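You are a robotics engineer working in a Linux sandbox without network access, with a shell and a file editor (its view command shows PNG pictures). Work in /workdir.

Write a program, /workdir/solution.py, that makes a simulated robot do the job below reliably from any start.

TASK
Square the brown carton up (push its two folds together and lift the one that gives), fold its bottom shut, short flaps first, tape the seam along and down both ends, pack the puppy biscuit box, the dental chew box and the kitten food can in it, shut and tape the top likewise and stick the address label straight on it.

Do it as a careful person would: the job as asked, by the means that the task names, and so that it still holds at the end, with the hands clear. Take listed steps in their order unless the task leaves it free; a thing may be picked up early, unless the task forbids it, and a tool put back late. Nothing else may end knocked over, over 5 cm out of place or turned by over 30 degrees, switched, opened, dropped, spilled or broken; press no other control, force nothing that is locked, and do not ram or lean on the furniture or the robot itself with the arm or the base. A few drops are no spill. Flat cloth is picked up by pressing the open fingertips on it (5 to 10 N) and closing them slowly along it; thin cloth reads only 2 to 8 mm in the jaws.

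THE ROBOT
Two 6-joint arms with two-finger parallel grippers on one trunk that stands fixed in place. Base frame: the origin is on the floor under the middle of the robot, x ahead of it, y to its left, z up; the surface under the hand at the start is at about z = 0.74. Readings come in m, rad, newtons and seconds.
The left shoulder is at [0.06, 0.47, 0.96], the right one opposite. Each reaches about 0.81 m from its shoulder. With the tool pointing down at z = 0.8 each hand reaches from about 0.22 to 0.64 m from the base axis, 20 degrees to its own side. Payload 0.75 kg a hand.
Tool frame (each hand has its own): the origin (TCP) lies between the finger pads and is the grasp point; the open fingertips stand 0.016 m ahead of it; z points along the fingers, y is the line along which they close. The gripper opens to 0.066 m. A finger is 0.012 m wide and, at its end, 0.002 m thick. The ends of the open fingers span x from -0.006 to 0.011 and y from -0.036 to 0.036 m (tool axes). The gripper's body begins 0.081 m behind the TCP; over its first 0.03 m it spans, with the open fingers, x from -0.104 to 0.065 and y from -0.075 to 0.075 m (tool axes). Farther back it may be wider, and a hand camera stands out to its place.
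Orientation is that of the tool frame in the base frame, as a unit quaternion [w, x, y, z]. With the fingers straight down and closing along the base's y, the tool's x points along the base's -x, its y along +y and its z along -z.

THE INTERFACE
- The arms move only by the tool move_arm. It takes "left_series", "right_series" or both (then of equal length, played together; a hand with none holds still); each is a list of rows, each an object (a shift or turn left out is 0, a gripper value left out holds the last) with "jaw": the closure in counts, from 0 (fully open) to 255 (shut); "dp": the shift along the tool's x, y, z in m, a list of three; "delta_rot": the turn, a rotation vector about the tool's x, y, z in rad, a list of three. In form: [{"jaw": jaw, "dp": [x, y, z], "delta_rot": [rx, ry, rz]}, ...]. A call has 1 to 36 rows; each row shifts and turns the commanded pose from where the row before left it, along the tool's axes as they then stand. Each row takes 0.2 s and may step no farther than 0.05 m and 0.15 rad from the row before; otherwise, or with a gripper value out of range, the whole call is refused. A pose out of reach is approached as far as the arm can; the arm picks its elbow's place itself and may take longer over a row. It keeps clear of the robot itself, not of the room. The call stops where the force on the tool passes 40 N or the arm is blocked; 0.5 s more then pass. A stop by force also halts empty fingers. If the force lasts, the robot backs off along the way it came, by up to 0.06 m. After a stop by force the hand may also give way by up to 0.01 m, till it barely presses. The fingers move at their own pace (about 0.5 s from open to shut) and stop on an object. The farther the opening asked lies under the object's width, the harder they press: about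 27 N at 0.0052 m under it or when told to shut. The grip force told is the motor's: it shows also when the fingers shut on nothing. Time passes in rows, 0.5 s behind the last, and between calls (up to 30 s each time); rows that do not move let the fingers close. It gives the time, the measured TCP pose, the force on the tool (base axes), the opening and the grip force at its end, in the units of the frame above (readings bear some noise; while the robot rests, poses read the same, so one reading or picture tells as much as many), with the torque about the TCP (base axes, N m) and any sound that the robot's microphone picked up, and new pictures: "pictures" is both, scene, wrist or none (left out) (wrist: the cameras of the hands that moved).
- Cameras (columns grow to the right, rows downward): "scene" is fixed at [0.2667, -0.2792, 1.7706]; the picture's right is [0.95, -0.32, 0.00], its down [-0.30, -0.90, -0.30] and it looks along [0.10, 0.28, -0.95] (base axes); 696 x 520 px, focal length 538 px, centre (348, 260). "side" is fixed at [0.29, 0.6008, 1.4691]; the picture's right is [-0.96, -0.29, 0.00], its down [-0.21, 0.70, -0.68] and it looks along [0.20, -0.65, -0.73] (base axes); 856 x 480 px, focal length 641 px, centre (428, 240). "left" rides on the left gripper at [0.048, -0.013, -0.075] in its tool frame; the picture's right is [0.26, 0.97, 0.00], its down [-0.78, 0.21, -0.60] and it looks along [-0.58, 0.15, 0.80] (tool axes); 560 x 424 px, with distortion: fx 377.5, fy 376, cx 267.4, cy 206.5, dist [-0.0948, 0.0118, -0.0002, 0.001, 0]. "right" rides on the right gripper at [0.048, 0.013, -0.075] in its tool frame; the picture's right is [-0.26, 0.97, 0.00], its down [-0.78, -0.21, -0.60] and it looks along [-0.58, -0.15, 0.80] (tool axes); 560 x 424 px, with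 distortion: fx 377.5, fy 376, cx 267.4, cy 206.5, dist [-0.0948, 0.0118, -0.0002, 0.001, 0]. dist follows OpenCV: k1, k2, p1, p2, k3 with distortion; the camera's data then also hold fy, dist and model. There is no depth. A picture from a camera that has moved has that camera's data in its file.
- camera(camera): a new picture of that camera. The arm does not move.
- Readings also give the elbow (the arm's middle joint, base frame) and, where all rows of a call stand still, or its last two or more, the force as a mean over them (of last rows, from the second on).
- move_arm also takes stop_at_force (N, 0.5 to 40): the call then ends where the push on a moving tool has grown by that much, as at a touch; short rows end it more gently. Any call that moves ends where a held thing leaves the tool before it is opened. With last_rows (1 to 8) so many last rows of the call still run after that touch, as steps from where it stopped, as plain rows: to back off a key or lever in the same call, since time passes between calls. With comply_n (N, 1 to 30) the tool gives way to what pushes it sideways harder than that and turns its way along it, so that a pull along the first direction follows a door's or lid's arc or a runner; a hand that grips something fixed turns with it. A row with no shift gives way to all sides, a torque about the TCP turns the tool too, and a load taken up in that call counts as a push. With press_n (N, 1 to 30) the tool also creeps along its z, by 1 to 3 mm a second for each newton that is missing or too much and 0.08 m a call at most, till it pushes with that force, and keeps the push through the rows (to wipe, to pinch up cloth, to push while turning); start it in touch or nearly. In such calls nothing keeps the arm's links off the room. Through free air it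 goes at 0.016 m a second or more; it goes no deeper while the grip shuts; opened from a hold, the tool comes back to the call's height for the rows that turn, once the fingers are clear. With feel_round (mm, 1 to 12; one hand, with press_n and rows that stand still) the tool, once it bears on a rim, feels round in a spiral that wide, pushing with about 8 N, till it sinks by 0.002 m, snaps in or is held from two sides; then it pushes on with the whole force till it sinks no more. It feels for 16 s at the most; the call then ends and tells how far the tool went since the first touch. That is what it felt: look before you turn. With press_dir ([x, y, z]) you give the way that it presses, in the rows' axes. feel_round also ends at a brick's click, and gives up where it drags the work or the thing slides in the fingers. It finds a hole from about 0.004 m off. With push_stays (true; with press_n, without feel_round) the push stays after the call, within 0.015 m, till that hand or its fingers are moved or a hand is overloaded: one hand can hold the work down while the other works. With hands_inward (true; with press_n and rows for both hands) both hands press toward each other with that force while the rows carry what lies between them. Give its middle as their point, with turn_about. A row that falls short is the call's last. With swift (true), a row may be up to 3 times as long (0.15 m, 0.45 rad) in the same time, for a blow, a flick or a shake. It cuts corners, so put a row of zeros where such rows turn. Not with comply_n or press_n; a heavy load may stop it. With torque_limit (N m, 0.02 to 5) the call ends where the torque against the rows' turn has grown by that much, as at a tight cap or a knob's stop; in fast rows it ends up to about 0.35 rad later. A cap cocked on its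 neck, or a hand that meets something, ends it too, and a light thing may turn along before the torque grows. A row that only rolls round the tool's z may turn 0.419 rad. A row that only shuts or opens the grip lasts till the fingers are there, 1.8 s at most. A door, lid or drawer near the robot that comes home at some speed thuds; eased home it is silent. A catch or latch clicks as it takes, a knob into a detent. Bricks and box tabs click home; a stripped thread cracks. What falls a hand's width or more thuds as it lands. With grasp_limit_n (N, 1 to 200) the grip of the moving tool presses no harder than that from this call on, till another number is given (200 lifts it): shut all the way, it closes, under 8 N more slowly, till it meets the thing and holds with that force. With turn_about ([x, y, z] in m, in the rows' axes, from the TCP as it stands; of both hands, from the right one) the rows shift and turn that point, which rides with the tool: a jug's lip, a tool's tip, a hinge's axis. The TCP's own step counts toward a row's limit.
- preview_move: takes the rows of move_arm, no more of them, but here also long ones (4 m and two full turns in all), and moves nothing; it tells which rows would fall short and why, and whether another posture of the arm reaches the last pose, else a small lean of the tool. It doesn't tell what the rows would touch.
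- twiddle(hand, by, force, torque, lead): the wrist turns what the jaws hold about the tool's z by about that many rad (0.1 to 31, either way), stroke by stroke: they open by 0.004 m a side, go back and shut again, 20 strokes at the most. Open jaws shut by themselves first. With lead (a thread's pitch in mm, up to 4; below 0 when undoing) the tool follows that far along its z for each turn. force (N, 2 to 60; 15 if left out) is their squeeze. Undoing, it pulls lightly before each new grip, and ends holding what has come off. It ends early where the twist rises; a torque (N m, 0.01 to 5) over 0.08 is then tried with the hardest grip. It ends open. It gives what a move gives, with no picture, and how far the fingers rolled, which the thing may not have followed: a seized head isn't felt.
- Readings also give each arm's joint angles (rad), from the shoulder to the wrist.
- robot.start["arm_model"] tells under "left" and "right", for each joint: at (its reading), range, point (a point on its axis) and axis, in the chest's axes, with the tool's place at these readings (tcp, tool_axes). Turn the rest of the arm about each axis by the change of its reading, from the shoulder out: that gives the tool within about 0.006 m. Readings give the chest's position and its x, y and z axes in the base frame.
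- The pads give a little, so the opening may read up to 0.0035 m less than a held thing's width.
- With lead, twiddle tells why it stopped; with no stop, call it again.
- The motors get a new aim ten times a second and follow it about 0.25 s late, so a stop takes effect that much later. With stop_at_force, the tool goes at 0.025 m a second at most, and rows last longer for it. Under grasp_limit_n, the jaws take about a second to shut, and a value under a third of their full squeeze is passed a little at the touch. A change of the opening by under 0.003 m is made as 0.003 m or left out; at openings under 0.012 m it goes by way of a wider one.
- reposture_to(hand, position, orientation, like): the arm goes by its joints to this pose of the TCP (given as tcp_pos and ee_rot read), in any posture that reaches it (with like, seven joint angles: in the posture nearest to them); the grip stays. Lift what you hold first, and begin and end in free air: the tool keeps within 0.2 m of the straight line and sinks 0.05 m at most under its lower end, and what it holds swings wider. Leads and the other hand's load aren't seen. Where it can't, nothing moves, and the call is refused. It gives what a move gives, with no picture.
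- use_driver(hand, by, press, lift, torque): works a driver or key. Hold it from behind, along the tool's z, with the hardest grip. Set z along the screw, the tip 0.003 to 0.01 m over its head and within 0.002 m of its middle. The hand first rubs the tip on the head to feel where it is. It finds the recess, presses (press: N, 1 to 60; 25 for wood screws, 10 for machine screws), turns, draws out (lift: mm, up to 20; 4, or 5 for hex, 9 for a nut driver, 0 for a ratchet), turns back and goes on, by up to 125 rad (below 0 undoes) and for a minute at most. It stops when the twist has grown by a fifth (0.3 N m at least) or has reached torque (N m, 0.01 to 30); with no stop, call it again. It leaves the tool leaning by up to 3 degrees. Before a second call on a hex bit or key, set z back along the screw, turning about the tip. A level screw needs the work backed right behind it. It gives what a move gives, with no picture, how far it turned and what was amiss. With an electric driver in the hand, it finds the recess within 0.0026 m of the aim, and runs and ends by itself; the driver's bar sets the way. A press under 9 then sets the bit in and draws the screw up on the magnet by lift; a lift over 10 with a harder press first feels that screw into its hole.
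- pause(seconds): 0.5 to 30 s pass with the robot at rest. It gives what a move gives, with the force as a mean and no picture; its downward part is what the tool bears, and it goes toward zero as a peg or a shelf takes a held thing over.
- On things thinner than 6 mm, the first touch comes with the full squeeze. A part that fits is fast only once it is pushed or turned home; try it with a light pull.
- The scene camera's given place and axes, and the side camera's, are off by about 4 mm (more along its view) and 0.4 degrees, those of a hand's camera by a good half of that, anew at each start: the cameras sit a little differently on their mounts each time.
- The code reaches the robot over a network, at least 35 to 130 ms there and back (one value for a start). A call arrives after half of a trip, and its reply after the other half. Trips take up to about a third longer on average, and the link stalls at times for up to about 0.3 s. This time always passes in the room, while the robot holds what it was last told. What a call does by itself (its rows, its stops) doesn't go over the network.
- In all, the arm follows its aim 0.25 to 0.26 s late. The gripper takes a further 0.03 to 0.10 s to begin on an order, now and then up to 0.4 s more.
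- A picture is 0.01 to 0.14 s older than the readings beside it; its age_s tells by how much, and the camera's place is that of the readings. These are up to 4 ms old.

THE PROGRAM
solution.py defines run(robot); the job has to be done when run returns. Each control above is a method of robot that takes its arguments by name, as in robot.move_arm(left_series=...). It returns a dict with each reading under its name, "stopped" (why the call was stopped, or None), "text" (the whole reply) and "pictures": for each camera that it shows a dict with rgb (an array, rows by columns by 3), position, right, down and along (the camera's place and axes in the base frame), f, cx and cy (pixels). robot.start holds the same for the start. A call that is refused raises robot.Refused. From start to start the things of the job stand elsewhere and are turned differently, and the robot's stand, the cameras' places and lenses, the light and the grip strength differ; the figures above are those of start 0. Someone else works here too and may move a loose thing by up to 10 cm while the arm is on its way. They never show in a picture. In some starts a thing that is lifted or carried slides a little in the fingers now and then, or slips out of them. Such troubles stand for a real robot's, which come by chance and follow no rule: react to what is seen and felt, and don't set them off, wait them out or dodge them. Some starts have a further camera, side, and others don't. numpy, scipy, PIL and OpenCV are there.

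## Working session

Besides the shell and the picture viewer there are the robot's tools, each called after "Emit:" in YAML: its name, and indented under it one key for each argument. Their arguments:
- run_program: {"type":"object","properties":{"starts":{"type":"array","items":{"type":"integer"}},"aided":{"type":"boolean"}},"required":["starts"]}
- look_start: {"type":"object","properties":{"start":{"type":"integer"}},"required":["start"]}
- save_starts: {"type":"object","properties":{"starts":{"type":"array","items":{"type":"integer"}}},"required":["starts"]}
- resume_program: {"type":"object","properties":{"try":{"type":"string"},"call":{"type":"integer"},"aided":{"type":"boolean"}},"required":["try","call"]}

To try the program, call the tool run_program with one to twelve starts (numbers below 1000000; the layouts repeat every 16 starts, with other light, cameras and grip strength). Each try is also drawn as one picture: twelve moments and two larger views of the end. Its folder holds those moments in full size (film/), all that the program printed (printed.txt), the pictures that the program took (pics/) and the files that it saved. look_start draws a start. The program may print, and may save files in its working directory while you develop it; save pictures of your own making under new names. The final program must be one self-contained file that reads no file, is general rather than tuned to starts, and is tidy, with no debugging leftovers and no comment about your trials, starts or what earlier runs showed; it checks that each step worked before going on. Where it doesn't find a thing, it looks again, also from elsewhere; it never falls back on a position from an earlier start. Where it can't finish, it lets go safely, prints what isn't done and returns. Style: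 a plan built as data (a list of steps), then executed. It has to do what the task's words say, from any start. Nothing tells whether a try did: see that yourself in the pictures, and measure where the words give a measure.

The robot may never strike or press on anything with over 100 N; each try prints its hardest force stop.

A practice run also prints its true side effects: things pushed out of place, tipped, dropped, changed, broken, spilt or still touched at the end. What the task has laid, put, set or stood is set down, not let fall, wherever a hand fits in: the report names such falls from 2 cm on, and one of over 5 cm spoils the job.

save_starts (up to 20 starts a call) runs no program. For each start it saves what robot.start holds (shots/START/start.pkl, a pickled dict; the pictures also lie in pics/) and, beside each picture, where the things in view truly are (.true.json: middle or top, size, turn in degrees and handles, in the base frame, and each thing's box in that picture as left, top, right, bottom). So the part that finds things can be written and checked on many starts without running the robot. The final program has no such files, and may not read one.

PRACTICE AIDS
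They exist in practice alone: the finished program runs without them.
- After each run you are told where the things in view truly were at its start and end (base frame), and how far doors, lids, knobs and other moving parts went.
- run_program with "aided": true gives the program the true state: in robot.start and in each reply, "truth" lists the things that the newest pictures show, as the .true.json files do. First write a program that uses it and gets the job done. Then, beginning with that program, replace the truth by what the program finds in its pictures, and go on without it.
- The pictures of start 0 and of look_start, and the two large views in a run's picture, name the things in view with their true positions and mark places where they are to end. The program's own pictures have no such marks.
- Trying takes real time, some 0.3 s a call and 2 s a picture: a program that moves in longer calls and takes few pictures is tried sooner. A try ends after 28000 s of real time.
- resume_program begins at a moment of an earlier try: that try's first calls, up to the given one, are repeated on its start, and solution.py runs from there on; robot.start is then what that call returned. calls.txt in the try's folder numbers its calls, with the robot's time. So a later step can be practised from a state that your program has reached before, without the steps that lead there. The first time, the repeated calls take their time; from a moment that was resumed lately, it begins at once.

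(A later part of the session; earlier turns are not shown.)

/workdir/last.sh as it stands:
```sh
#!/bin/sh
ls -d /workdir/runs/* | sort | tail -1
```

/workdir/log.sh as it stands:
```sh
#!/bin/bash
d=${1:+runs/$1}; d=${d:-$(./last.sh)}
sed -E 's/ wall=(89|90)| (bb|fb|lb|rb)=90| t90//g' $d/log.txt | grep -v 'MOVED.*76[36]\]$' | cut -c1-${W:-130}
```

```bash
cd /workdir && cat dev/dry.py; cat dev/hooks.py; ls dev
```

```text
"""dry.py layouts... : run the plan on the kinematic mock, with the finder stubbed"""
exec(open('/workdir/dev/off.py').read())
sys.path.insert(0,'/workdir/dev'); from lay import truth
import os
def setup(n):
    m=Mock(n); job=Job(m); T=truth(n); c=T['brown carton']
    job.carton.state=vec(*c['centre'][:2],rad(c['yaw']+180),rad(178),0,0,0,0)
    for g in job.goods: t=T[g.name]; g.state=vec(*t['centre'][:2],rad(t['yaw']))
    t=T['address label']; job.label.state=vec(*t['centre'][:2],rad(t['yaw']+90))
    f=f'/tmp/gun{n}.pkl'
    if not os.path.exists(f):
        V=[View(k,d) for k,d in m.start['pictures'].items()]; job.gun.sure=0.2
        locate(job.gun,V,[],vec(0.38,-0.45,0),(0.17,0.22),0.8); pickle.dump(job.gun.state,open(f,'wb'))
    job.gun.state=pickle.load(open(f,'rb'))
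    job.edge=0.225 if n in (2,3,6,10,12) else 0.275; job.gun_place=job.gun.frame; job.furnish()
    for h in HANDS: job.robot.anchor(h)
    return m,job
Job.find=lambda s,t,*a,**k: t.doubts.clear() or True
Eyes.shoot=lambda s,c: None
def measure_grip(job):
    middle=apply(job.robot.right.pose@inv(gun_grip(*GUN_HANGS)),[0.15,0,0.029])
    for bearing in (180,140):
        eyes=[middle+far*rz(job.carton.state[2]+rad(bearing+aside))@slant(X,Z,up) for far in (0.3,0.26,0.36) for aside in (0,-12,12,-24) for up in (20,32,8)]
        job.travel(dict(left=job.viewpoint('left',eyes,middle)),dict(left=OPEN))
    return vec(49,0.05,0.016,0,0)
def holds(*a): return lambda r: None
def arrived(*a): return lambda r: None
_p=Job.perform
Job.perform=lambda s,script: _p(s,[{k:v for k,v in l.items() if k not in('check','feel','unless')} for l in script])
_rd=Mock.reading
def rd(s): r=_rd(s); r['text']='rip snap'; return r
Mock.reading=rd
_w=Job.weigh; OUT=[]
def w(s,write,choices,*a,**k):
    t=time.time(); c,v=_w(s,write,choices,*a,**k); name=getattr(write,'func',write).__name__
    OUT.append(f"{name[:14]}={c:.1f}"+(f"({time.time()-t:.0f}s)" if time.time()-t>3 else '')+('['+' '.join(f'{n[:9]}:{x}' for n,x in v.items() if x!=choices[n][0])+']' if VERB or c>LIM else '')+('\n        '+explain(s,write(**v),*a)+'\n       ' if c>LIM else '')); return c,v
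Job.weigh=w
def explain(job,script,touched,room=0.025,top=6,lim=0.5):
    "labelled worst margins of a script"
    named=[('furn',p) for p in job.furniture]+[(t.name[:7],p) for t in job.things if t not in touched and all(t is not a.load.thing for a in job.robot.arm.values()) for p in t.parts+placed(t.frame,t.halo)]
    solid=Solid([p for _,p in named]); arms=job.robot.arm; L={}
    def note(i,what,m,raw): 
        if m<L.get((i,what),(9,))[0]: L[(i,what)]=(m,raw)
    def near(P): d=solid.distances(P); return named[d.argmin()][0],d.min()
    stations={h:[(a.goal,a.push,a.opening)] for h,a in arms.items()}; joints={h:a.q for h,a in arms.items()}; loads={h:a.load for h,a in arms.items()}
    for i,leg in enumerate(script):
        loads.update(leg.get('load',{})); P={**(P if i else {h:a.push for h,a in arms.items()}),**leg.get('push',{})}
        if 'sweep' in leg:
            n,d=near(leg['sweep']); note(i,'sweep-'+n,(d+0.003)/room,d); rest=np.percentile(np.append(leg['sweep'][leg['sweep'][:,2]<TABLE+0.01,0],1),15)-job.edge; note(i,'edge',(rest+0.01)/0.03,rest)
        hands=[h for h in HANDS if h in leg]; stations={h:w[-1:] for h,w in stations.items()}; coarse=99 if 'travel' in leg else 1
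        lay_out(stations,**{**motion(leg),'push':None,'dwell':0,'speed':0.05*coarse,'turn':0.3*coarse})
        for k in range(1,len(stations['left']) if hands else 0):
            for h in hands:
                T,_,o=stations[h][k]; last=joints[h]; joints[h],slack=solve(h,T); q=joints[h]; tips,body=arm_skin(h,q,o)
                m=np.concatenate([q-LIMITS[:,0],LIMITS[:,1]-q]); note(i,h[0]+('-reach' if slack<m.min()-1e-6 else f'-q{m.argmin()%6}'),slack/0.25,slack)
                note(i,h[0]+'-jump',(1.6*coarse-np.abs(q-last).max())/0.8,0)
                n,d=near(np.vstack([tips,apply(T,loads[h].skin)])); note(i,h[0]+'-tips-'+n,(d+0.008)/room,d)
                n,d=near(body); note(i,h[0]+'-body-'+n,(d+0.003)/room,d); d=body[:,2].min()-TABLE; note(i,h[0]+'-table',(d+0.003)/room,d)
            right=arm_parts('right',joints['right'],stations['right'][k][2])+placed(stations['right'][k][0],loads['right'].parts)
            d=Solid(right).distances(np.vstack(arm_skin('left',joints['left'],stations['left'][k][2]))).min(); note(i,'arms',(d+0.005)/0.025,d); d=room_between({h:joints[h]+give(h,joints[h],loads[h],P[h]) for h in HANDS},{h:stations[h][k][2] for h in HANDS}); note(i,'led',(d-0.006)/0.022,d)
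    G={}
    for (i,w),(m,raw) in L.items():
        if m<lim: G.setdefault(w,[]).append((m,raw,i))
    return '; '.join(f"{w} {min(v)[1]:.3f}@{min(v)[2]}({min(x[2] for x in v)}-{max(x[2] for x in v)})" for w,v in sorted(G.items(),key=lambda kv:min(kv[1]))[:top])+f' /{len(script)}'
VERB='-v' in sys.argv; LIM=float(os.environ.get('LIM',3))
if __name__=='__main__':
  for n in [int(a) for a in sys.argv[1:] if a[0]!='-'] or range(16):
    m,job=setup(n); print('==',n,'gun',job.gun.state); t0=time.time()
    for st in PLAN[1:1+int(os.environ.get('N',99))]:
        OUT.clear()
        try:
            st.act(job)
            if st is PLAN[1]: job.carton.state[3]=rad(155); st.act(job)
        except Failure as e: print('  FAIL',st.what,e,' '.join(OUT)); break
        o=[x for x in OUT if VERB or float(x.split('=')[1].split('(')[0].split('[')[0])>LIM]
        if o or VERB: print(f'  {st.what[:22]:22s} t={m.t:.0f}',' '.join(o))
    print('  end t',round(m.t),'calls',m.n,'cpu',round(time.time()-t0))


# ======== development hooks
import pickle, builtins, time, zlib, base64, traceback
np.set_printoptions(suppress=True, precision=3, linewidth=220)
_log = open('log.txt', 'w')
def print(*a, **k):
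    builtins.print(*a, file=_log, **k); _log.flush()
def mm(v): return str(np.round(1000 * np.asarray(v)).astype(int).tolist()).replace(' ', '')
def ints(v): return str(np.round(np.asarray(v)).astype(int).tolist()).replace(' ', '')
class Link:
    def __init__(s, robot, n=0): s._r = robot; s.start = robot.start; s.n = n; s.Refused = robot.Refused; s.last = robot.start; s.truth = {}; s.t = 0; s.seen = {}; s.sounds = []
    def __getattr__(s, name):
        f = getattr(s._r, name)
        def call(**k):
            r = f(**k); s.n += 1; s.t = r.get('time', s.t)
            if name != 'camera': s.truth = {}; s.last = r
            s.truth.update({t['name']: t for t in r.get('truth', [])})
            for n, t in s.truth.items():
                if 'centre' in t and not n.startswith('brown carton'):
                    c = vec(*t['centre'])
                    if n in s.seen and np.linalg.norm(c - s.seen[n]) > 0.012 and c[2] < 0.79 and s.seen[n][2] < 0.79: print(f'   MOVED [{s.n}] {n} {mm(s.seen[n])}->{mm(c)}')
                    s.seen[n] = c
            for l in r['text'].split('\n'):
                if name != 'camera' and ':' in l and not any(w in l.split(':')[0] for w in ('time','tcp_pos','ee_rot','wrist_force','moment','width','finger_force','joint angles','elbow','chest','allow a turn','stops so far','mean force','truth')):
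                    if l.startswith('heard'): s.sounds.append(l[7:40])
                    else: print('   TXT', s.n, l[:150])
            return r
        return call
def carton_truth(T):
    o = ''
    if 'brown carton' in T: c = T['brown carton']; o = f"C{mm(c['centre'])} y{c['yaw']:.0f} t{c['tilt']} "
    w = [t['now'] for n, t in sorted(T.items()) if n.startswith('brown carton') and n.endswith('wall') and 'now' in t and 'back' not in n]
    if w: o += f'wall={w[0]:.0f} ' if w[0] > 5 else f'wall={w[0]:.1f} '
    for n, t in sorted(T.items()):
        if n.startswith('brown carton') and n.endswith('flap') and abs(t['now']) > 2.5: o += ''.join(w[0] for w in n.split()[2:4]) + f"={t['now']:.0f} "
    return o
def versus(job, thing):
    T = job.robot.link.truth
    if thing.name == 'brown carton':
        P = np.array([p.T[:3, 3] for p in thing.parts]); d = []
        for n, t in T.items():
            if n == 'brown carton' or n.startswith('brown carton') and n.endswith('wall'): e = P[::3] - t['centre']; d.append(e[np.linalg.norm(e, axis=1).argmin()])
        o = f'{mm(thing.state[:2])} {ints(deg(thing.state[2:]))}'
        if d: o += f' err{mm(np.mean(d, 0))}'
        if 'brown carton' in T: o += f" {wrap(deg(thing.state[2]) - T['brown carton']['yaw'], 90):.1f}"
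        return o + ' | ' + carton_truth(T)
    t = T.get('red tape gun' if 'gun' in thing.name else thing.name); o = f'{mm(thing.state[:2])} {deg(thing.state[2]):.0f}'
    if t is None: return o
    c = t['handles'][0] if 'gun' in thing.name else t['centre']
    return o + f" err{mm(thing.state[:2] - c[:2])} {wrap(deg(thing.state[2]) - t['yaw'], 90):.1f} z{c[2]} t{t.get('tilt')}"
JOB = []
def packed(v): return {k: cv2.imencode('.jpg', x, [1, 97])[1] if k == 'rgb' else cv2.imencode('.png', x)[1] if k == 'clear' else x for k, x in v.__dict__.items() if k != 'maps'}
_refine, _locate, _weigh, _move, _find, _survey = refine, locate, Job.weigh, Robot.move, Job.find, Job.survey
QS = []
def refine(*a):
    r = _refine(*a); QS.append(r[1:]); return r
def locate(thing, views, *a, **k):
    QS.clear(); j = JOB[0]; before = thing.state is not None and pickle.loads(pickle.dumps(snapshot(j))); ok = _locate(thing, views, *a, **k)
    print(f"  see[{j.robot.link.n}] {thing.name[:12]} q{max(QS)[1]:.2f}/{len(QS)} " + (versus(j, thing) if ok else 'NOT FOUND ' + carton_truth(j.robot.link.truth)))
    if KEEP or not ok: pickle.dump(dict(views=[packed(v) for v in views], truth=j.robot.link.truth, name=thing.name, state=snapshot(j), before=before), open(f'look{j.robot.link.n}.pkl', 'wb'))
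    return ok
def weigh(s, write, choices, *a, **k):
    c, v = _weigh(s, write, choices, *a, **k)
    print(f"  plan {getattr(write, 'func', write).__name__} {c:.1f}", ' '.join(f'{n}:{x}' for n, x in v.items() if x != choices[n][0])); return c, v
MARKS = {}; SPLIT = SNAP = False; SPLITS = (); NOW = [0]
def move(s, *legs, **k):
    if (SPLIT or NOW[0] in SPLITS) and len(legs) > 1: return all([move(s, l, **k) for l in legs])
    try: return _move(s, *legs, **k)
    finally:
        if legs[0].get('speed') != 1:
            L = s.link; hs = [h for h in HANDS if s.arm[h].push.any() or any(h in l or h in l.get('jaws', ()) for l in legs)]
            g, extra = L.truth.get('red tape gun'), ''
            if g and s.right.load.thing is JOB[0].gun and g['centre'][2] > 0.82:
                G = s.right.pose @ inv(s.right.load.grip); h = vec(*g['handles'][0]); d = unit(vec(*g['centre']) - h); e = G[:3, :3] @ unit([0.094, 0.0168, 0])
                P = h + rot(np.cross(e, d)) @ G[:3, :3] @ (ROLLER - 0.029 * Z); K = inv(JOB[0].carton.frame)
                if 'brown carton' in L.truth:
                    c = L.truth['brown carton']; yaw = JOB[0].carton.state[2]; yaw += rad(wrap(c['yaw'] - deg(yaw), 90)); o = vec(*c['centre']) - JOB[0].carton.frame[:3, 3]
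                    K = inv(pose(vec(*c['centre']) - np.sign(o @ rz(yaw)[:, 1]) * 0.087 * rz(yaw)[:, 1] + 0.053 * Z, rz(yaw)))
                print(f"   g[{L.n}] goal{mm(apply(K, apply(s.right.goal, s.right.load.touch)))} m{mm(K[:3, :3] @ s.right.miss)} true{mm(apply(K, P))} off{mm(K[:3, :3] @ s.right.offset)} p{np.linalg.norm(s.right.push):.0f} F{ints(K[:3, :3] @ L.last['right_wrist_force'])} w{1000 * s.right.width:.0f} lm{mm(s.left.miss)}", ','.join(L.sounds)); L.sounds.clear(); hs = None
            if hs is not None: print(f"   .[{L.n}]", ' '.join(f"{h[0]}{mm(apply(s.arm[h].goal, s.arm[h].load.touch))} m{mm(s.arm[h].miss)} F{ints(L.last[h + '_wrist_force'])} w{1000 * s.arm[h].width:.0f}" for h in hs if h in legs[-1] or h in legs[-1].get('jaws', ()) or h in legs[-1].get('push', ()) or not any(o in legs[-1] or o in legs[-1].get('jaws', ()) for o in HANDS)), carton_truth(L.truth), ','.join(L.sounds)); L.sounds.clear()
            MARKS[f'c{L.n}'] = pickle.loads(pickle.dumps(snapshot(JOB[0])))
            if SNAP: L.camera(camera=JOB[0].eyes.fixed[-1])
Job.weigh, Robot.move = weigh, move
_measure_grip = measure_grip
def measure_grip(job):
    state = _measure_grip(job); grip = gun_grip(*state); job.robot.link.camera(camera='scene'); g = job.robot.link.truth.get('red tape gun'); G = job.robot.right.pose @ inv(grip)
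    print(f"  grip[{job.robot.link.n}] {mm(grip[:3, 3])} {state[0]:.1f} sw{state[3]:.1f} q{max(QS[-5:])[1]:.2f}", g and f"err handle{mm(apply(G, 0.029 * Z) - g['handles'][0])} centre{mm(apply(G, [0.094, 0.0168, 0.029]) - g['centre'])}")
    pickle.dump(dict(views=[packed(v) for v in job.views], truth=job.robot.link.truth, tool=job.robot.right.pose, state=snapshot(job)), open(f'grip{job.robot.link.n}.pkl', 'wb'))
    return state
def snapshot(job):
    return dict(things=[{k: v for k, v in t.__dict__.items() if k not in ('own', 'doubts')} for t in [job.carton, job.gun, job.label] + job.goods], names=[t.name for t in job.things], edge=job.edge, gun_place=job.gun_place,
                arms={h: {k: v for k, v in a.__dict__.items() if k != 'load'} for h, a in job.robot.arm.items()}, loads={h: (a.load.thing and a.load.thing.name, {k: v for k, v in a.load.__dict__.items() if k not in ('thing', 'parts')}) for h, a in job.robot.arm.items()}, grip_limit=job.robot.grip_limit, trim=job.eyes.trim, mount=job.eyes.mount, fixed=job.eyes.fixed, n=job.robot.link.n)
def restore(job, S):
    for t, d in zip([job.carton, job.gun, job.label] + job.goods, S['things']): t.__dict__.update({k: v for k, v in d.items() if k not in ('slot', 'sure', 'mass', 'centre', 'halo')})
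    job.things = [t for t in job.things if t.name in S['names']]; job.edge = S['edge']; job.gun_place = S.get('gun_place', job.gun.frame); job.furnish()
    for h in HANDS: job.robot.arm[h].__dict__.update(S['arms'][h])
    for h, (name, d) in S.get('loads', {}).items():
        l = job.robot.arm[h].load; l.__dict__.update(d); l.thing = next((t for t in job.things if t.name == name), None); l.parts = placed(inv(l.grip), l.thing.own) if l.thing else []
    job.robot.grip_limit = S.get('grip_limit', FULL_GRIP)
    job.eyes.trim, job.eyes.mount, job.eyes.fixed = S['trim'], S['mount'], S['fixed']
KEEP, FIRST, LAST, STATE0 = True, 0, 99, None
def run(robot):
    S = pickle.loads(zlib.decompress(base64.b64decode(STATE0))) if STATE0 else None
    link = Link(robot, S['n'] if S else 0)
    if S:
        pics = {c: dict(rgb=np.zeros((4, 4, 3)), right=X, down=Y, along=Z, position=Z, f=1, cx=1, cy=1) for c in HANDS}
        link.start = dict(robot.start, pictures=pics)
    job = Job(link); JOB.append(job); states = {}
    if S: restore(job, S)
    try:
        if 'experiment' in globals(): experiment(job)
        for k, step in enumerate(PLAN):
            if not FIRST <= k <= LAST: continue
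            if k: states[k] = pickle.loads(pickle.dumps(snapshot(job))); pickle.dump(states, open('state.pkl', 'wb'))
            NOW[0] = k; print(f'STEP {k} {step.what} [{link.n}] t={link.t}')
            if not carry_out(job, step._replace(done=lambda job, done=step.done: done(job) or print('  CHECK FAILED'))): print('NOT DONE', step.what); break
        else:
            states[min(LAST, len(PLAN) - 1) + 1] = snapshot(job); pickle.dump(states, open('state.pkl', 'wb')); print('ALL DONE')
    except Exception:
        print(traceback.format_exc()[-1500:])
    pickle.dump({**states, **MARKS}, open('state.pkl', 'wb'))
    print(f'END [{link.n}] t={link.t}')
a1.py
dry.py
ed.py
g1.py
g2.py
g3.py
g4.py
hooks.py
l1.py
lay.py
off.py
s1.py
t1.py
t2.py
t3.py
t4.py
t5.py
t6.py
upto.py
v1.py
v2.py
x1.py
x2.py
x3.py
x4.py
x5.py
x6.py
x7.py
x8.py
```

```bash
cd /workdir && for s in 0 2 11 12; do echo == $s; W=190 ./log.sh 124_start$s | awk '/STEP 2/{exit} {print}' | grep -E 'STEP|Trouble|CHECK|plan|stop|STOP' | head -40; done
```

```text
== 0
STEP 0 find the things [0] t=0
STEP 1 square the carton up [30] t=56.5
  plan scripts 1.2 along:0.02 right_tilt:15 left_roll:-1 slide:0.07
  plan squaring 1.2 along:0.02 right_tilt:15 left_roll:-1 slide:0.07
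Trouble, trying to square the carton up: a fingertip slipped off the carton's fold.
  CHECK FAILED
  plan scripts 2.8 along:0.035 left_tilt:-15 right_tilt:25 left_roll:-1 slide:0.03
  plan squaring 2.8 along:0.035 left_tilt:-15 right_tilt:25 left_roll:-1 slide:0.03
Trouble, trying to square the carton up: a fingertip slipped off the carton's fold.
  CHECK FAILED
  plan write 1.7 x:0.46 yaw:95 along:0.035 right_tilt:15 slide:0.09 left_along:0.04
  plan dragging 0.1 left_along:0.04
  plan scripts 1.5 slide:0.07
  plan squaring 1.5 slide:0.07
  CHECK FAILED
  plan scripts 0.2 along:0.02 left_tilt:15 slide:0.03
  plan squaring 0.2 along:0.02 left_tilt:15 slide:0.03
  CHECK FAILED
  plan squaring 0.0 
== 2
STEP 0 find the things [0] t=0
STEP 1 square the carton up [30] t=55.1
  plan scripts 4.6 along:0.035 right_tilt:15 left_roll:-1 slide:0.03
  plan squaring 4.6 along:0.035 right_tilt:15 left_roll:-1 slide:0.03
Trouble, trying to square the carton up: a fingertip slipped off the carton's fold.
  CHECK FAILED
  plan scripts 7.1 along:0.035 right_tilt:15 left_roll:-1 slide:0.03
  plan squaring 7.1 along:0.035 right_tilt:15 left_roll:-1 slide:0.03
Trouble, trying to square the carton up: a fingertip slipped off the carton's fold.
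  CHECK FAILED
  plan scripts 1045.4 right_tilt:25 left_roll:-1 slide:0.05
  plan write 4.5 x:0.4 y:-0.15 along:0.035 right_tilt:15 left_roll:-1 slide:0.03 left_swivel:50
  plan dragging 0.0 left_along:0.04
  plan scripts 4.8 along:0.035 right_tilt:15 left_roll:-1 slide:0.03
  plan squaring 4.8 along:0.035 right_tilt:15 left_roll:-1 slide:0.03
Trouble, trying to square the carton up: a fingertip slipped off the carton's fold.
  CHECK FAILED
  plan scripts 7214.2 along:0.035 right_tilt:25 slide:0.03
  plan write 5.3 x:0.4 y:-0.15 along:0.035 right_tilt:15 left_roll:-1 slide:0.03 left_swivel:25
  plan dragging 0.8 left_along:0.04
  plan scripts 1005.0 along:0.02 right_tilt:25 left_roll:-1 slide:0.03
  plan dragging 0.0 
  plan scripts 1008.1 along:0.035 left_tilt:15 right_tilt:25 left_roll:-1
  plan dragging 0.0 
  plan squaring 1008.1 along:0.035 left_tilt:15 right_tilt:25 left_roll:-1
Trouble, trying to square the carton up: the arms have no room for squaring.
  CHECK FAILED
  plan scripts 1008.1 along:0.035 left_tilt:15 right_tilt:25 left_roll:-1
  plan write 4.5 x:0.4 y:-0.15 along:0.035 right_tilt:15 left_roll:-1 slide:0.03
  plan dragging 0.0 
  plan scripts 3.9 along:0.035 right_tilt:25 left_roll:-1 slide:0.03
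  plan squaring 3.9 along:0.035 right_tilt:25 left_roll:-1 slide:0.03
  CHECK FAILED
  plan scripts 0.6 along:0.035 slide:0.07
  plan squaring 0.6 along:0.035 slide:0.07
  CHECK FAILED
  plan squaring 0.5 along:0.035 left_tilt:15 slide:0.03
   TXT 169 stopped in row 24 (right hand): the force on the tool passed its limit at 40 N (the readings are from after the stop); the commanded pose is now the m
Trouble, trying to square the carton up: a move was stopped (stopped in row 24 (right hand): the force on the tool passed its limit at 40 N (the readings are from after the stop); the comman
  CHECK FAILED
== 11
STEP 0 find the things [0] t=0
STEP 1 square the carton up [30] t=55.5
  plan scripts 2.5 along:0.035 left_roll:-1
  plan squaring 2.5 along:0.035 left_roll:-1
Trouble, trying to square the carton up: a fingertip slipped off the carton's fold.
  CHECK FAILED
  plan scripts 0.5 along:-0.035 left_tilt:-15 right_tilt:25 left_roll:-1 slide:0.03
  plan squaring 0.5 along:-0.035 left_tilt:-15 right_tilt:25 left_roll:-1 slide:0.03
Trouble, trying to square the carton up: a fingertip slipped off the carton's fold.
  CHECK FAILED
  plan scripts 2.5 along:0.035 left_roll:-1 slide:0.05
  plan squaring 2.5 along:0.035 left_roll:-1 slide:0.05
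  CHECK FAILED
  plan scripts 0.2 along:0.02 slide:0.05
  plan squaring 0.2 along:0.02 slide:0.05
  CHECK FAILED
  plan squaring 0.1 
   TXT 99 stopped in row 23 (right hand): the force on the tool passed its limit at 43 N (the readings are from after the stop); the commanded pose is now the m
Trouble, trying to square the carton up: a move was stopped (stopped in row 23 (right hand): the force on the tool passed its limit at 43 N (the readings are from after the stop); the comman
== 12
STEP 0 find the things [0] t=0
STEP 1 square the carton up [30] t=54.2
  plan write 4.7 x:0.46 y:-0.09 along:0.035 right_tilt:25 left_roll:-1 slide:0.07 left_along:0.04
  plan dragging 1.7 left_along:0.04
  plan scripts 1056.9 along:0.035 left_tilt:15 right_tilt:25 left_roll:-1 slide:0.07
  plan dragging 0.2 left_along:0.04
  plan scripts 1021.0 along:-0.02 left_tilt:15 right_tilt:-15 left_roll:-1 slide:0.07
  plan dragging 0.1 left_along:0.04
  plan squaring 4.9 along:0.035 right_tilt:25 left_roll:-1 slide:0.07
Trouble, trying to square the carton up: a fingertip slipped off the carton's fold.
  CHECK FAILED
  plan scripts 2.9 along:-0.035 left_tilt:30 right_roll:-1
  plan squaring 2.9 along:-0.035 left_tilt:30 right_roll:-1
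   TXT 85 stopped in row 4 (right hand): the arm was blocked; the commanded pose is now the measured one
Trouble, trying to square the carton up: a move was stopped (stopped in row 4 (right hand): the arm was blocked; the commanded pose is now the measured one).
  CHECK FAILED
  plan write 5.5 x:0.46 y:-0.07 yaw:95 along:0.02 left_roll:-1 slide:0.09 left_along:0.04
  plan dragging 0.8 left_along:0.04
  plan scripts 2.1 along:0.035 left_tilt:15 left_roll:-1 slide:0.05
  plan squaring 2.1 along:0.035 left_tilt:15 left_roll:-1 slide:0.05
  CHECK FAILED
  plan scripts 0.3 along:0.02 left_roll:-1 slide:0.07
  plan squaring 0.3 along:0.02 left_roll:-1 slide:0.07
  CHECK FAILED
  plan squaring 0.0 
Trouble, trying to square the carton up: the left arm cannot reach [ 0.449 -0.056  0.853].
  CHECK FAILED
  plan squaring 0.0 
Trouble, trying to square the carton up: the left arm cannot reach [ 0.45  -0.059  0.853].
  CHECK FAILED
  plan squaring 0.0 
Trouble, trying to square the carton up: the left arm cannot reach [ 0.449 -0.059  0.853].
  CHECK FAILED
  plan squaring 0.0 
Trouble, trying to square the carton up: the left arm cannot reach [ 0.448 -0.059  0.853].
  CHECK FAILED
```

```bash
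cd /workdir && for s in 0 2 11 12; do echo == $s; W=170 ./log.sh 124_start$s | awk '/STEP 1/{p=1} /STEP 2/{exit} p{print}' | head -34; done
```

```text
== 0
STEP 1 square the carton up [30] t=56.5
  plan scripts 1.2 along:0.02 right_tilt:15 left_roll:-1 slide:0.07
  plan squaring 1.2 along:0.02 right_tilt:15 left_roll:-1 slide:0.07
  see[33] brown carton q0.75/1 [460,-110] [91,178,0,0,0,0] err[2,2,0] 0.8 | C[460,-113,742] y-90 t0 wall=2.0 
   .[34] l[439,20,763] m[0,0,0] F[0,0,2] w0 r[442,-391,774] m[-1,0,-1] F[1,0,1] w40 C[460,-113,742] y-90 t0 wall=2.0  
   .[35] l[439,20,741] m[-1,1,0] F[-5,6,8] w0 r[442,-393,747] m[0,-1,3] F[-13,-4,19] w39 C[460,-113,742] y-90 t0 wall=2.0  
   .[36] l[439,20,741] m[-1,1,0] F[-6,8,7] w0 r[442,-393,747] m[0,0,4] F[1,0,-1] w40 C[460,-113,742] y-90 t0 wall=2.0  
   .[37] l[439,11,743] m[1,-3,0] F[-1,10,0] w0 r[442,-382,754] m[2,2,5] F[2,-9,-1] w42 C[460,-113,742] y-90 t0 wall=2.0  
   .[38] l[439,11,743] m[4,-5,3] F[-4,24,1] w0 r[442,-382,754] m[0,1,5] F[-1,-20,-2] w44 C[462,-115,743] y-89 t1 wall=2.1  
   .[39] l[439,11,743] m[-42,-57,14] F[0,0,-1] w0 r[442,-380,771] m[-17,48,5] F[0,0,-3] w40 C[445,-153,742] y-83 t0 wall=2.0  
Trouble, trying to square the carton up: a fingertip slipped off the carton's fold.
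   .[40]  C[445,-153,742] y-83 t0 wall=2.0  
   .[41] l[397,-46,807] m[0,-2,1] F[0,0,-3] w0 r[426,-332,826] m[-1,1,-1] F[-1,-1,-3] w40 C[445,-153,742] y-83 t0 wall=2.0  
  see[46] brown carton q0.68/1 [447,-151] [98,178,0,0,0,0] err[2,2,0] 0.7 | C[445,-153,742] y-83 t0 wall=2.0 
  CHECK FAILED
  plan scripts 2.8 along:0.035 left_tilt:-15 right_tilt:25 left_roll:-1 slide:0.03
  plan squaring 2.8 along:0.035 left_tilt:-15 right_tilt:25 left_roll:-1 slide:0.03
  see[49] brown carton q0.67/1 [445,-150] [98,177,0,0,0,0] err[0,3,1] 1.0 | C[445,-153,742] y-83 t0 wall=2.0 
   .[50] l[392,-26,763] m[-3,2,-3] F[-2,2,1] w0 r[446,-433,771] m[0,1,0] F[1,0,2] w40 C[445,-153,742] y-83 t0 wall=2.0  
   .[51] l[392,-26,741] m[0,-3,-1] F[-2,2,4] w0 r[446,-435,745] m[-1,-1,5] F[-19,-2,28] w37 C[445,-153,742] y-83 t0 wall=2.0  
   .[52] l[392,-26,741] m[0,-3,0] F[0,0,6] w0 r[446,-435,745] m[-1,0,6] F[-4,1,3] w40 C[445,-153,742] y-83 t0 wall=2.0  
   .[53] l[393,-35,743] m[1,-1,1] F[-4,11,1] w0 r[445,-424,751] m[0,3,6] F[2,-8,-2] w41 C[446,-152,742] y-83 t0 wall=2.0  
   .[54] l[393,-35,743] m[3,-1,1] F[-7,24,1] w0 r[445,-424,751] m[0,4,8] F[3,-19,-2] w43 C[447,-153,742] y-83 t0 wall=2.0  
   .[55] l[393,-35,743] m[-30,-38,11] F[-1,0,-1] w0 r[445,-423,768] m[-18,51,5] F[2,0,-2] w40 C[429,-182,747] y-75 t2 wall=2.0  
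Trouble, trying to square the carton up: a fingertip slipped off the carton's fold.
   .[56]  C[429,-182,746] y-75 t2 wall=2.0  
   .[57] l[363,-74,804] m[-1,0,0] F[0,0,-2] w0 r[426,-371,823] m[0,0,-1] F[0,0,-2] w40 C[427,-180,783] y-76 t9 wall=2.0  
  see[62] brown carton q0.66/1 [421,-181] [106,177,0,0,0,0] err[1,3,1] -0.1 | C[420,-184,742] y-74 t0 wall=2.0 
  CHECK FAILED
  plan write 1.7 x:0.46 yaw:95 along:0.035 right_tilt:15 slide:0.09 left_along:0.04
  plan dragging 0.1 left_along:0.04
   .[64] l[358,-105,771] m[1,0,1] F[0,0,2] w0 r[451,-287,774] m[0,-1,-1] F[1,0,1] w0 C[420,-184,742] y-74 t0 wall=2.0  
   .[65] l[358,-105,751] m[-1,4,-3] F[-5,9,13] w0 r[451,-287,754] m[-3,-2,-1] F[-1,-1,12] w0 C[420,-184,742] y-74 t0 wall=2.0  
   .[66] l[412,-24,751] m[-4,-7,-2] F[4,-7,3] w0 r[470,-220,754] m[7,-7,-1] F[-4,-6,13] w0 C[462,-121,742] y-81 t0 wall=2.0  
== 2
STEP 1 square the carton up [30] t=55.1
  plan scripts 4.6 along:0.035 right_tilt:15 left_roll:-1 slide:0.03
  plan squaring 4.6 along:0.035 right_tilt:15 left_roll:-1 slide:0.03
  see[33] brown carton q0.63/1 [402,-153] [88,178,0,0,0,0] err[-11,-4,0] -0.3 | C[412,-149,742] y-92 t0 wall=2.0 
   .[34] l[372,-22,763] m[0,0,-1] F[0,0,1] w0 r[354,-432,774] m[-1,2,-1] F[1,0,1] w40 C[412,-149,742] y-92 t0 wall=2.0  
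   .[35] l[372,-22,741] m[-3,-3,5] F[-2,1,9] w0 r[354,-434,747] m[-1,-1,2] F[-12,-3,23] w39 C[412,-149,742] y-92 t0 wall=2.0  
   .[36] l[372,-22,741] m[-3,2,5] F[4,-5,0] w0 r[354,-434,747] m[-2,0,3] F[-4,0,4] w40 C[412,-149,742] y-92 t0 wall=2.0  
   .[37] l[372,-31,743] m[-10,-15,10] F[-2,3,1] w0 r[355,-423,754] m[-1,10,4] F[2,-1,-1] w40 C[416,-140,742] y-93 t0 wall=2.0  
Trouble, trying to square the carton up: a fingertip slipped off the carton's fold.
   .[38]  C[416,-140,742] y-93 t0 wall=2.0  
   .[39] l[362,-46,803] m[0,-2,2] F[0,0,-2] w0 r[354,-412,808] m[-1,1,-1] F[0,-1,-3] w40 C[416,-140,742] y-93 t0 wall=2.0  
  see[44] brown carton q0.73/1 [410,-143] [87,179,0,0,0,0] err[-6,-3,-2] -0.4 | C[416,-140,742] y-93 t0 wall=2.0 
  CHECK FAILED
  plan scripts 7.1 along:0.035 right_tilt:15 left_roll:-1 slide:0.03
  plan squaring 7.1 along:0.035 right_tilt:15 left_roll:-1 slide:0.03
  see[47] brown carton q0.63/1 [406,-144] [86,178,0,0,0,0] err[-10,-4,0] -0.8 | C[416,-140,742] y-93 t0 wall=2.0 
   .[48] l[380,-12,763] m[-1,1,-3] F[-1,1,2] w0 r[351,-421,772] m[-1,1,-1] F[0,0,1] w40 C[416,-140,742] y-93 t0 wall=2.0  
   .[49] l[380,-12,741] m[1,-7,9] F[-4,1,9] w0 r[351,-423,747] m[0,0,3] F[-12,-3,23] w39 C[416,-140,742] y-93 t0 wall=2.0  
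   .[50] l[380,-12,741] m[-3,3,7] F[2,-5,-1] w0 r[351,-423,747] m[0,-1,3] F[1,-2,-2] w40 C[416,-140,742] y-93 t0 wall=2.0  
   .[51] l[379,-21,743] m[-11,-14,12] F[-3,3,2] w0 r[352,-412,752] m[0,11,5] F[1,-1,-2] w40 C[419,-131,742] y-94 t0 wall=2.0  
Trouble, trying to square the carton up: a fingertip slipped off the carton's fold.
   .[52]  C[420,-130,742] y-94 t0 wall=2.0  
   .[53] l[368,-35,805] m[-1,-1,1] F[0,1,-3] w0 r[351,-401,807] m[-1,1,0] F[0,0,-2] w40 C[420,-130,742] y-94 t0 wall=2.0  
  see[58] brown carton q0.72/1 [414,-134] [85,179,0,0,0,0] err[-6,-4,-2] -0.7 | C[420,-130,742] y-94 t0 wall=2.0 
  CHECK FAILED
  plan scripts 1045.4 right_tilt:25 left_roll:-1 slide:0.05
  plan write 4.5 x:0.4 y:-0.15 along:0.035 right_tilt:15 left_roll:-1 slide:0.03 left_swivel:50
  plan dragging 0.0 left_along:0.04
   .[60] l[381,-41,766] m[0,-1,0] F[0,-1,2] w0 r[405,-244,769] m[-2,0,-1] F[0,1,1] w0 C[420,-130,742] y-94 t0 wall=2.0  
   .[61] l[381,-41,751] m[-4,4,-5] F[-2,3,10] w0 r[405,-244,754] m[-4,0,-2] F[-1,0,7] w0 C[420,-130,742] y-94 t0 wall=2.0  
   .[62] l[360,-60,751] m[18,7,-4] F[-1,8,15] w0 r[400,-260,754] m[1,3,-2] F[3,2,2] w0 C[421,-143,742] y-94 t0 wall=2.0  
   .[63] l[360,-60,804] m[-9,-8,-2] F[0,0,-2] w0 r[400,-260,807] m[3,-1,-2] F[1,0,-2] w0 C[411,-146,742] y-90 t0 wall=2.0  
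  see[68] brown carton q0.73/1 [405,-150] [89,179,0,0,0,0] err[-6,-4,-2] -1.0 | C[411,-146,742] y-90 t0 wall=2.0 
  plan scripts 4.8 along:0.035 right_tilt:15 left_roll:-1 slide:0.03
== 11
STEP 1 square the carton up [30] t=55.5
  plan scripts 2.5 along:0.035 left_roll:-1
  plan squaring 2.5 along:0.035 left_roll:-1
  see[33] brown carton q0.69/1 [376,-157] [104,178,0,0,0,0] err[7,1,0] -0.4 | C[369,-159,742] y-76 t0 wall=2.0 
   .[34] l[311,-39,763] m[0,0,1] F[0,0,1] w0 r[408,-438,775] m[2,0,2] F[0,0,2] w40 C[369,-159,742] y-76 t0 wall=2.0  
   .[35] l[311,-39,741] m[-2,2,-2] F[-2,4,4] w0 r[408,-440,748] m[-2,1,-2] F[-3,0,7] w40 C[369,-159,742] y-76 t0 wall=2.0  
   .[36] l[311,-39,741] m[0,0,-3] F[-4,9,9] w0 r[408,-440,748] m[-3,1,-2] F[-5,1,6] w40 C[369,-159,742] y-76 t0 wall=2.0  
   .[37] l[313,-48,743] m[2,-2,0] F[-4,13,5] w0 r[406,-429,755] m[3,1,-1] F[5,-8,-2] w41 C[369,-159,742] y-76 t0 wall=2.0  
   .[38] l[313,-48,743] m[-2,-32,19] F[0,2,0] w0 r[406,-429,755] m[-10,36,1] F[2,-1,0] w40 C[369,-122,742] y-79 t0 wall=2.0  
Trouble, trying to square the carton up: a fingertip slipped off the carton's fold.
   .[39]  C[369,-122,742] y-79 t0 wall=2.0  
   .[40] l[312,-80,812] m[-2,-2,4] F[1,0,-2] w0 r[396,-393,806] m[0,1,-1] F[-1,0,-2] w40 C[369,-122,742] y-79 t0 wall=2.0  
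  see[45] brown carton q0.72/1 [376,-121] [101,179,0,0,0,0] err[8,1,-2] -0.1 | C[369,-122,742] y-79 t0 wall=2.0 
  CHECK FAILED
  plan scripts 0.5 along:-0.035 left_tilt:-15 right_tilt:25 left_roll:-1 slide:0.03
  plan squaring 0.5 along:-0.035 left_tilt:-15 right_tilt:25 left_roll:-1 slide:0.03
  see[48] brown carton q0.72/1 [376,-120] [101,178,0,0,0,0] err[7,2,-1] -0.0 | C[369,-122,742] y-79 t0 wall=2.0 
   .[49] l[385,14,763] m[-1,3,1] F[1,1,0] w0 r[460,-389,771] m[1,-2,0] F[0,-2,2] w40 C[369,-122,742] y-79 t0 wall=2.0  
   .[50] l[385,14,741] m[-1,0,-3] F[-3,6,6] w0 r[461,-391,745] m[-1,0,4] F[-15,-4,23] w38 C[369,-122,742] y-79 t0 wall=2.0  
   .[51] l[385,14,741] m[-1,-1,-3] F[-3,7,9] w0 r[461,-391,745] m[-2,0,4] F[0,0,-2] w40 C[369,-122,742] y-79 t0 wall=2.0  
   .[52] l[387,6,743] m[2,-2,-2] F[-6,12,2] w0 r[459,-380,751] m[0,1,6] F[3,-9,-2] w41 C[370,-122,742] y-80 t0 wall=2.0  
   .[53] l[387,6,743] m[4,-3,0] F[-4,22,2] w0 r[459,-380,751] m[1,0,6] F[5,-21,-3] w44 C[371,-122,742] y-80 t0 wall=2.0  
   .[54] l[387,6,743] m[-21,-42,14] F[-1,1,-1] w0 r[458,-379,768] m[-22,55,7] F[3,1,-2] w40 C[352,-162,751] y-77 t3 wall=2.0  
Trouble, trying to square the carton up: a fingertip slipped off the carton's fold.
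   .[55]  C[352,-162,749] y-77 t3 wall=2.0  
   .[56] l[366,-37,807] m[1,-3,2] F[0,0,-2] w0 r[436,-324,825] m[-1,1,2] F[0,-1,-2] w40 C[352,-162,788] y-77 t10 wall=2.0  
  see[61] brown carton q0.70/3 [355,-170] [104,179,0,0,0,0] err[8,2,-2] 0.4 | C[347,-172,742] y-76 t0 wall=2.0 
  CHECK FAILED
  plan scripts 2.5 along:0.035 left_roll:-1 slide:0.05
  plan squaring 2.5 along:0.035 left_roll:-1 slide:0.05
  see[64] brown carton q0.69/1 [355,-171] [104,179,0,0,0,0] err[8,1,-1] 0.4 | C[347,-172,742] y-76 t0 wall=2.0 
   .[65] l[289,-54,763] m[1,0,2] F[0,0,1] w0 r[391,-451,777] m[1,-2,-1] F[1,0,1] w40 C[347,-172,742] y-76 t0 wall=2.0  thud
   .[66] l[289,-54,741] m[-3,2,-2] F[-2,9,9] w0 r[391,-453,748] m[0,1,0] F[0,0,2] w40 C[347,-172,742] y-76 t0 wall=2.0  
   .[67] l[289,-54,741] m[-2,-1,-2] F[-4,7,8] w0 r[391,-453,748] m[-1,1,-1] F[-1,0,1] w40 C[347,-172,742] y-76 t0 wall=2.0  
== 12
STEP 1 square the carton up [30] t=54.2
  plan write 4.7 x:0.46 y:-0.09 along:0.035 right_tilt:25 left_roll:-1 slide:0.07 left_along:0.04
  plan dragging 1.7 left_along:0.04
   .[32] l[364,-35,769] m[1,4,0] F[0,-1,1] w0 r[472,-208,772] m[0,-1,-1] F[1,0,1] w0 C[435,-103,742] y-69 t0 wall=2.0  
   .[33] l[364,-35,751] m[-2,3,-5] F[-5,9,9] w0 r[472,-208,754] m[-4,-3,-4] F[0,-2,7] w0 C[435,-103,742] y-69 t0 wall=2.0  
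   .[34] l[420,0,751] m[-15,-15,-6] F[-6,3,10] w0 r[460,-200,754] m[8,-5,-3] F[5,2,3] w0 C[459,-98,742] y-79 t0 wall=2.0  
   .[35] l[420,0,807] m[14,8,-4] F[0,1,-2] w0 r[460,-200,810] m[-2,6,-2] F[0,0,-3] w0 C[464,-91,742] y-84 t0 wall=2.0  
  see[40] brown carton q0.69/1 [463,-92] [95,178,0,0,0,0] err[-2,-1,0] -0.5 | C[464,-91,742] y-84 t0 wall=2.0 
  plan scripts 1056.9 along:0.035 left_tilt:15 right_tilt:25 left_roll:-1 slide:0.07
  plan dragging 0.2 left_along:0.04
   .[42] l[414,-6,769] m[2,1,1] F[2,-1,1] w0 r[473,-201,772] m[-2,-1,0] F[-2,0,1] w0 C[464,-91,742] y-84 t0 wall=2.0  
   .[43] l[414,-6,751] m[-3,5,-6] F[-2,6,11] w0 r[473,-201,754] m[-1,-1,-3] F[0,-2,8] w0 C[464,-91,742] y-84 t0 wall=2.0  
   .[44] l[420,0,751] m[-4,-6,-7] F[-6,6,12] w0 r[460,-200,754] m[5,-6,-3] F[5,1,1] w0 C[465,-96,742] y-85 t0 wall=2.0  
   .[45] l[420,0,807] m[6,1,-3] F[1,0,-2] w0 r[460,-200,810] m[-1,5,-1] F[1,-1,-2] w0 C[465,-94,742] y-86 t0 wall=2.0  
  see[50] brown carton q0.70/1 [464,-95] [94,178,0,0,0,0] err[-1,-1,0] -0.0 | C[465,-94,742] y-86 t0 wall=2.0 
  plan scripts 1021.0 along:-0.02 left_tilt:15 right_tilt:-15 left_roll:-1 slide:0.07
  plan dragging 0.1 left_along:0.04
   .[52] l[418,-8,769] m[-1,0,-1] F[1,-1,0] w0 r[472,-204,772] m[0,1,1] F[0,1,1] w0 C[465,-94,742] y-86 t0 wall=2.0  
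   .[53] l[418,-8,751] m[-3,3,-6] F[-3,4,8] w0 r[472,-204,754] m[-5,-4,-4] F[-1,-1,8] w0 C[465,-94,742] y-86 t0 wall=2.0  
   .[54] l[420,0,751] m[-5,-5,-6] F[-3,0,8] w0 r[460,-200,754] m[7,-8,-3] F[4,-2,2] w0 C[465,-94,742] y-86 t0 wall=2.0  
   .[55] l[420,0,807] m[7,2,-4] F[0,0,-3] w0 r[460,-200,810] m[0,8,-1] F[0,-1,-2] w0 C[466,-92,742] y-87 t0 wall=2.0  
  see[60] brown carton q0.70/1 [465,-93] [93,178,0,0,0,0] err[-1,0,0] -0.2 | C[466,-92,742] y-87 t0 wall=2.0 
  plan squaring 4.9 along:0.035 right_tilt:25 left_roll:-1 slide:0.07
  see[63] brown carton q0.70/1 [457,-95] [93,178,0,0,0,0] err[-9,-3,0] 0.2 | C[466,-92,742] y-87 t0 wall=2.0 
   .[64] l[415,33,763] m[-1,-1,0] F[1,-1,1] w0 r[435,-377,772] m[-1,-1,1] F[0,0,1] w40 C[466,-92,742] y-87 t0 wall=2.0  
   .[65] l[415,33,741] m[-1,0,-2] F[0,0,1] w0 r[435,-379,745] m[0,2,3] F[-15,-3,20] w39 C[466,-92,742] y-87 t0 wall=2.0  
   .[66] l[415,33,741] m[0,1,-3] F[-5,5,9] w0 r[435,-379,745] m[1,2,5] F[1,0,-1] w40 C[466,-92,742] y-87 t0 wall=2.0  
   .[67] l[415,24,743] m[-2,-3,-3] F[-4,12,6] w0 r[434,-368,752] m[-1,0,7] F[1,-8,-2] w41 C[466,-93,742] y-87 t0 wall=2.0  
   .[68] l[415,24,743] m[1,-4,-2] F[-1,21,0] w0 r[434,-368,752] m[-1,0,8] F[1,-20,-2] w43 C[469,-95,742] y-88 t0 wall=2.0  
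   .[69] l[415,24,743] m[-33,-48,9] F[-1,2,0] w0 r[434,-366,770] m[-15,46,11] F[2,-1,-2] w40 C[449,-128,742] y-75 t0 wall=2.0  
Trouble, trying to square the carton up: a fingertip slipped off the carton's fold.
   .[70]  C[449,-128,742] y-75 t0 wall=2.0  
   .[71] l[382,-24,802] m[0,0,1] F[0,0,-2] w0 r[419,-321,831] m[1,0,3] F[0,0,-2] w40 C[449,-128,742] y-75 t0 wall=2.0  
  see[76] brown carton q0.64/1 [447,-129] [105,179,0,0,0,0] err[-2,-1,-2] -0.3 | C[449,-128,742] y-75 t0 wall=2.0 
```

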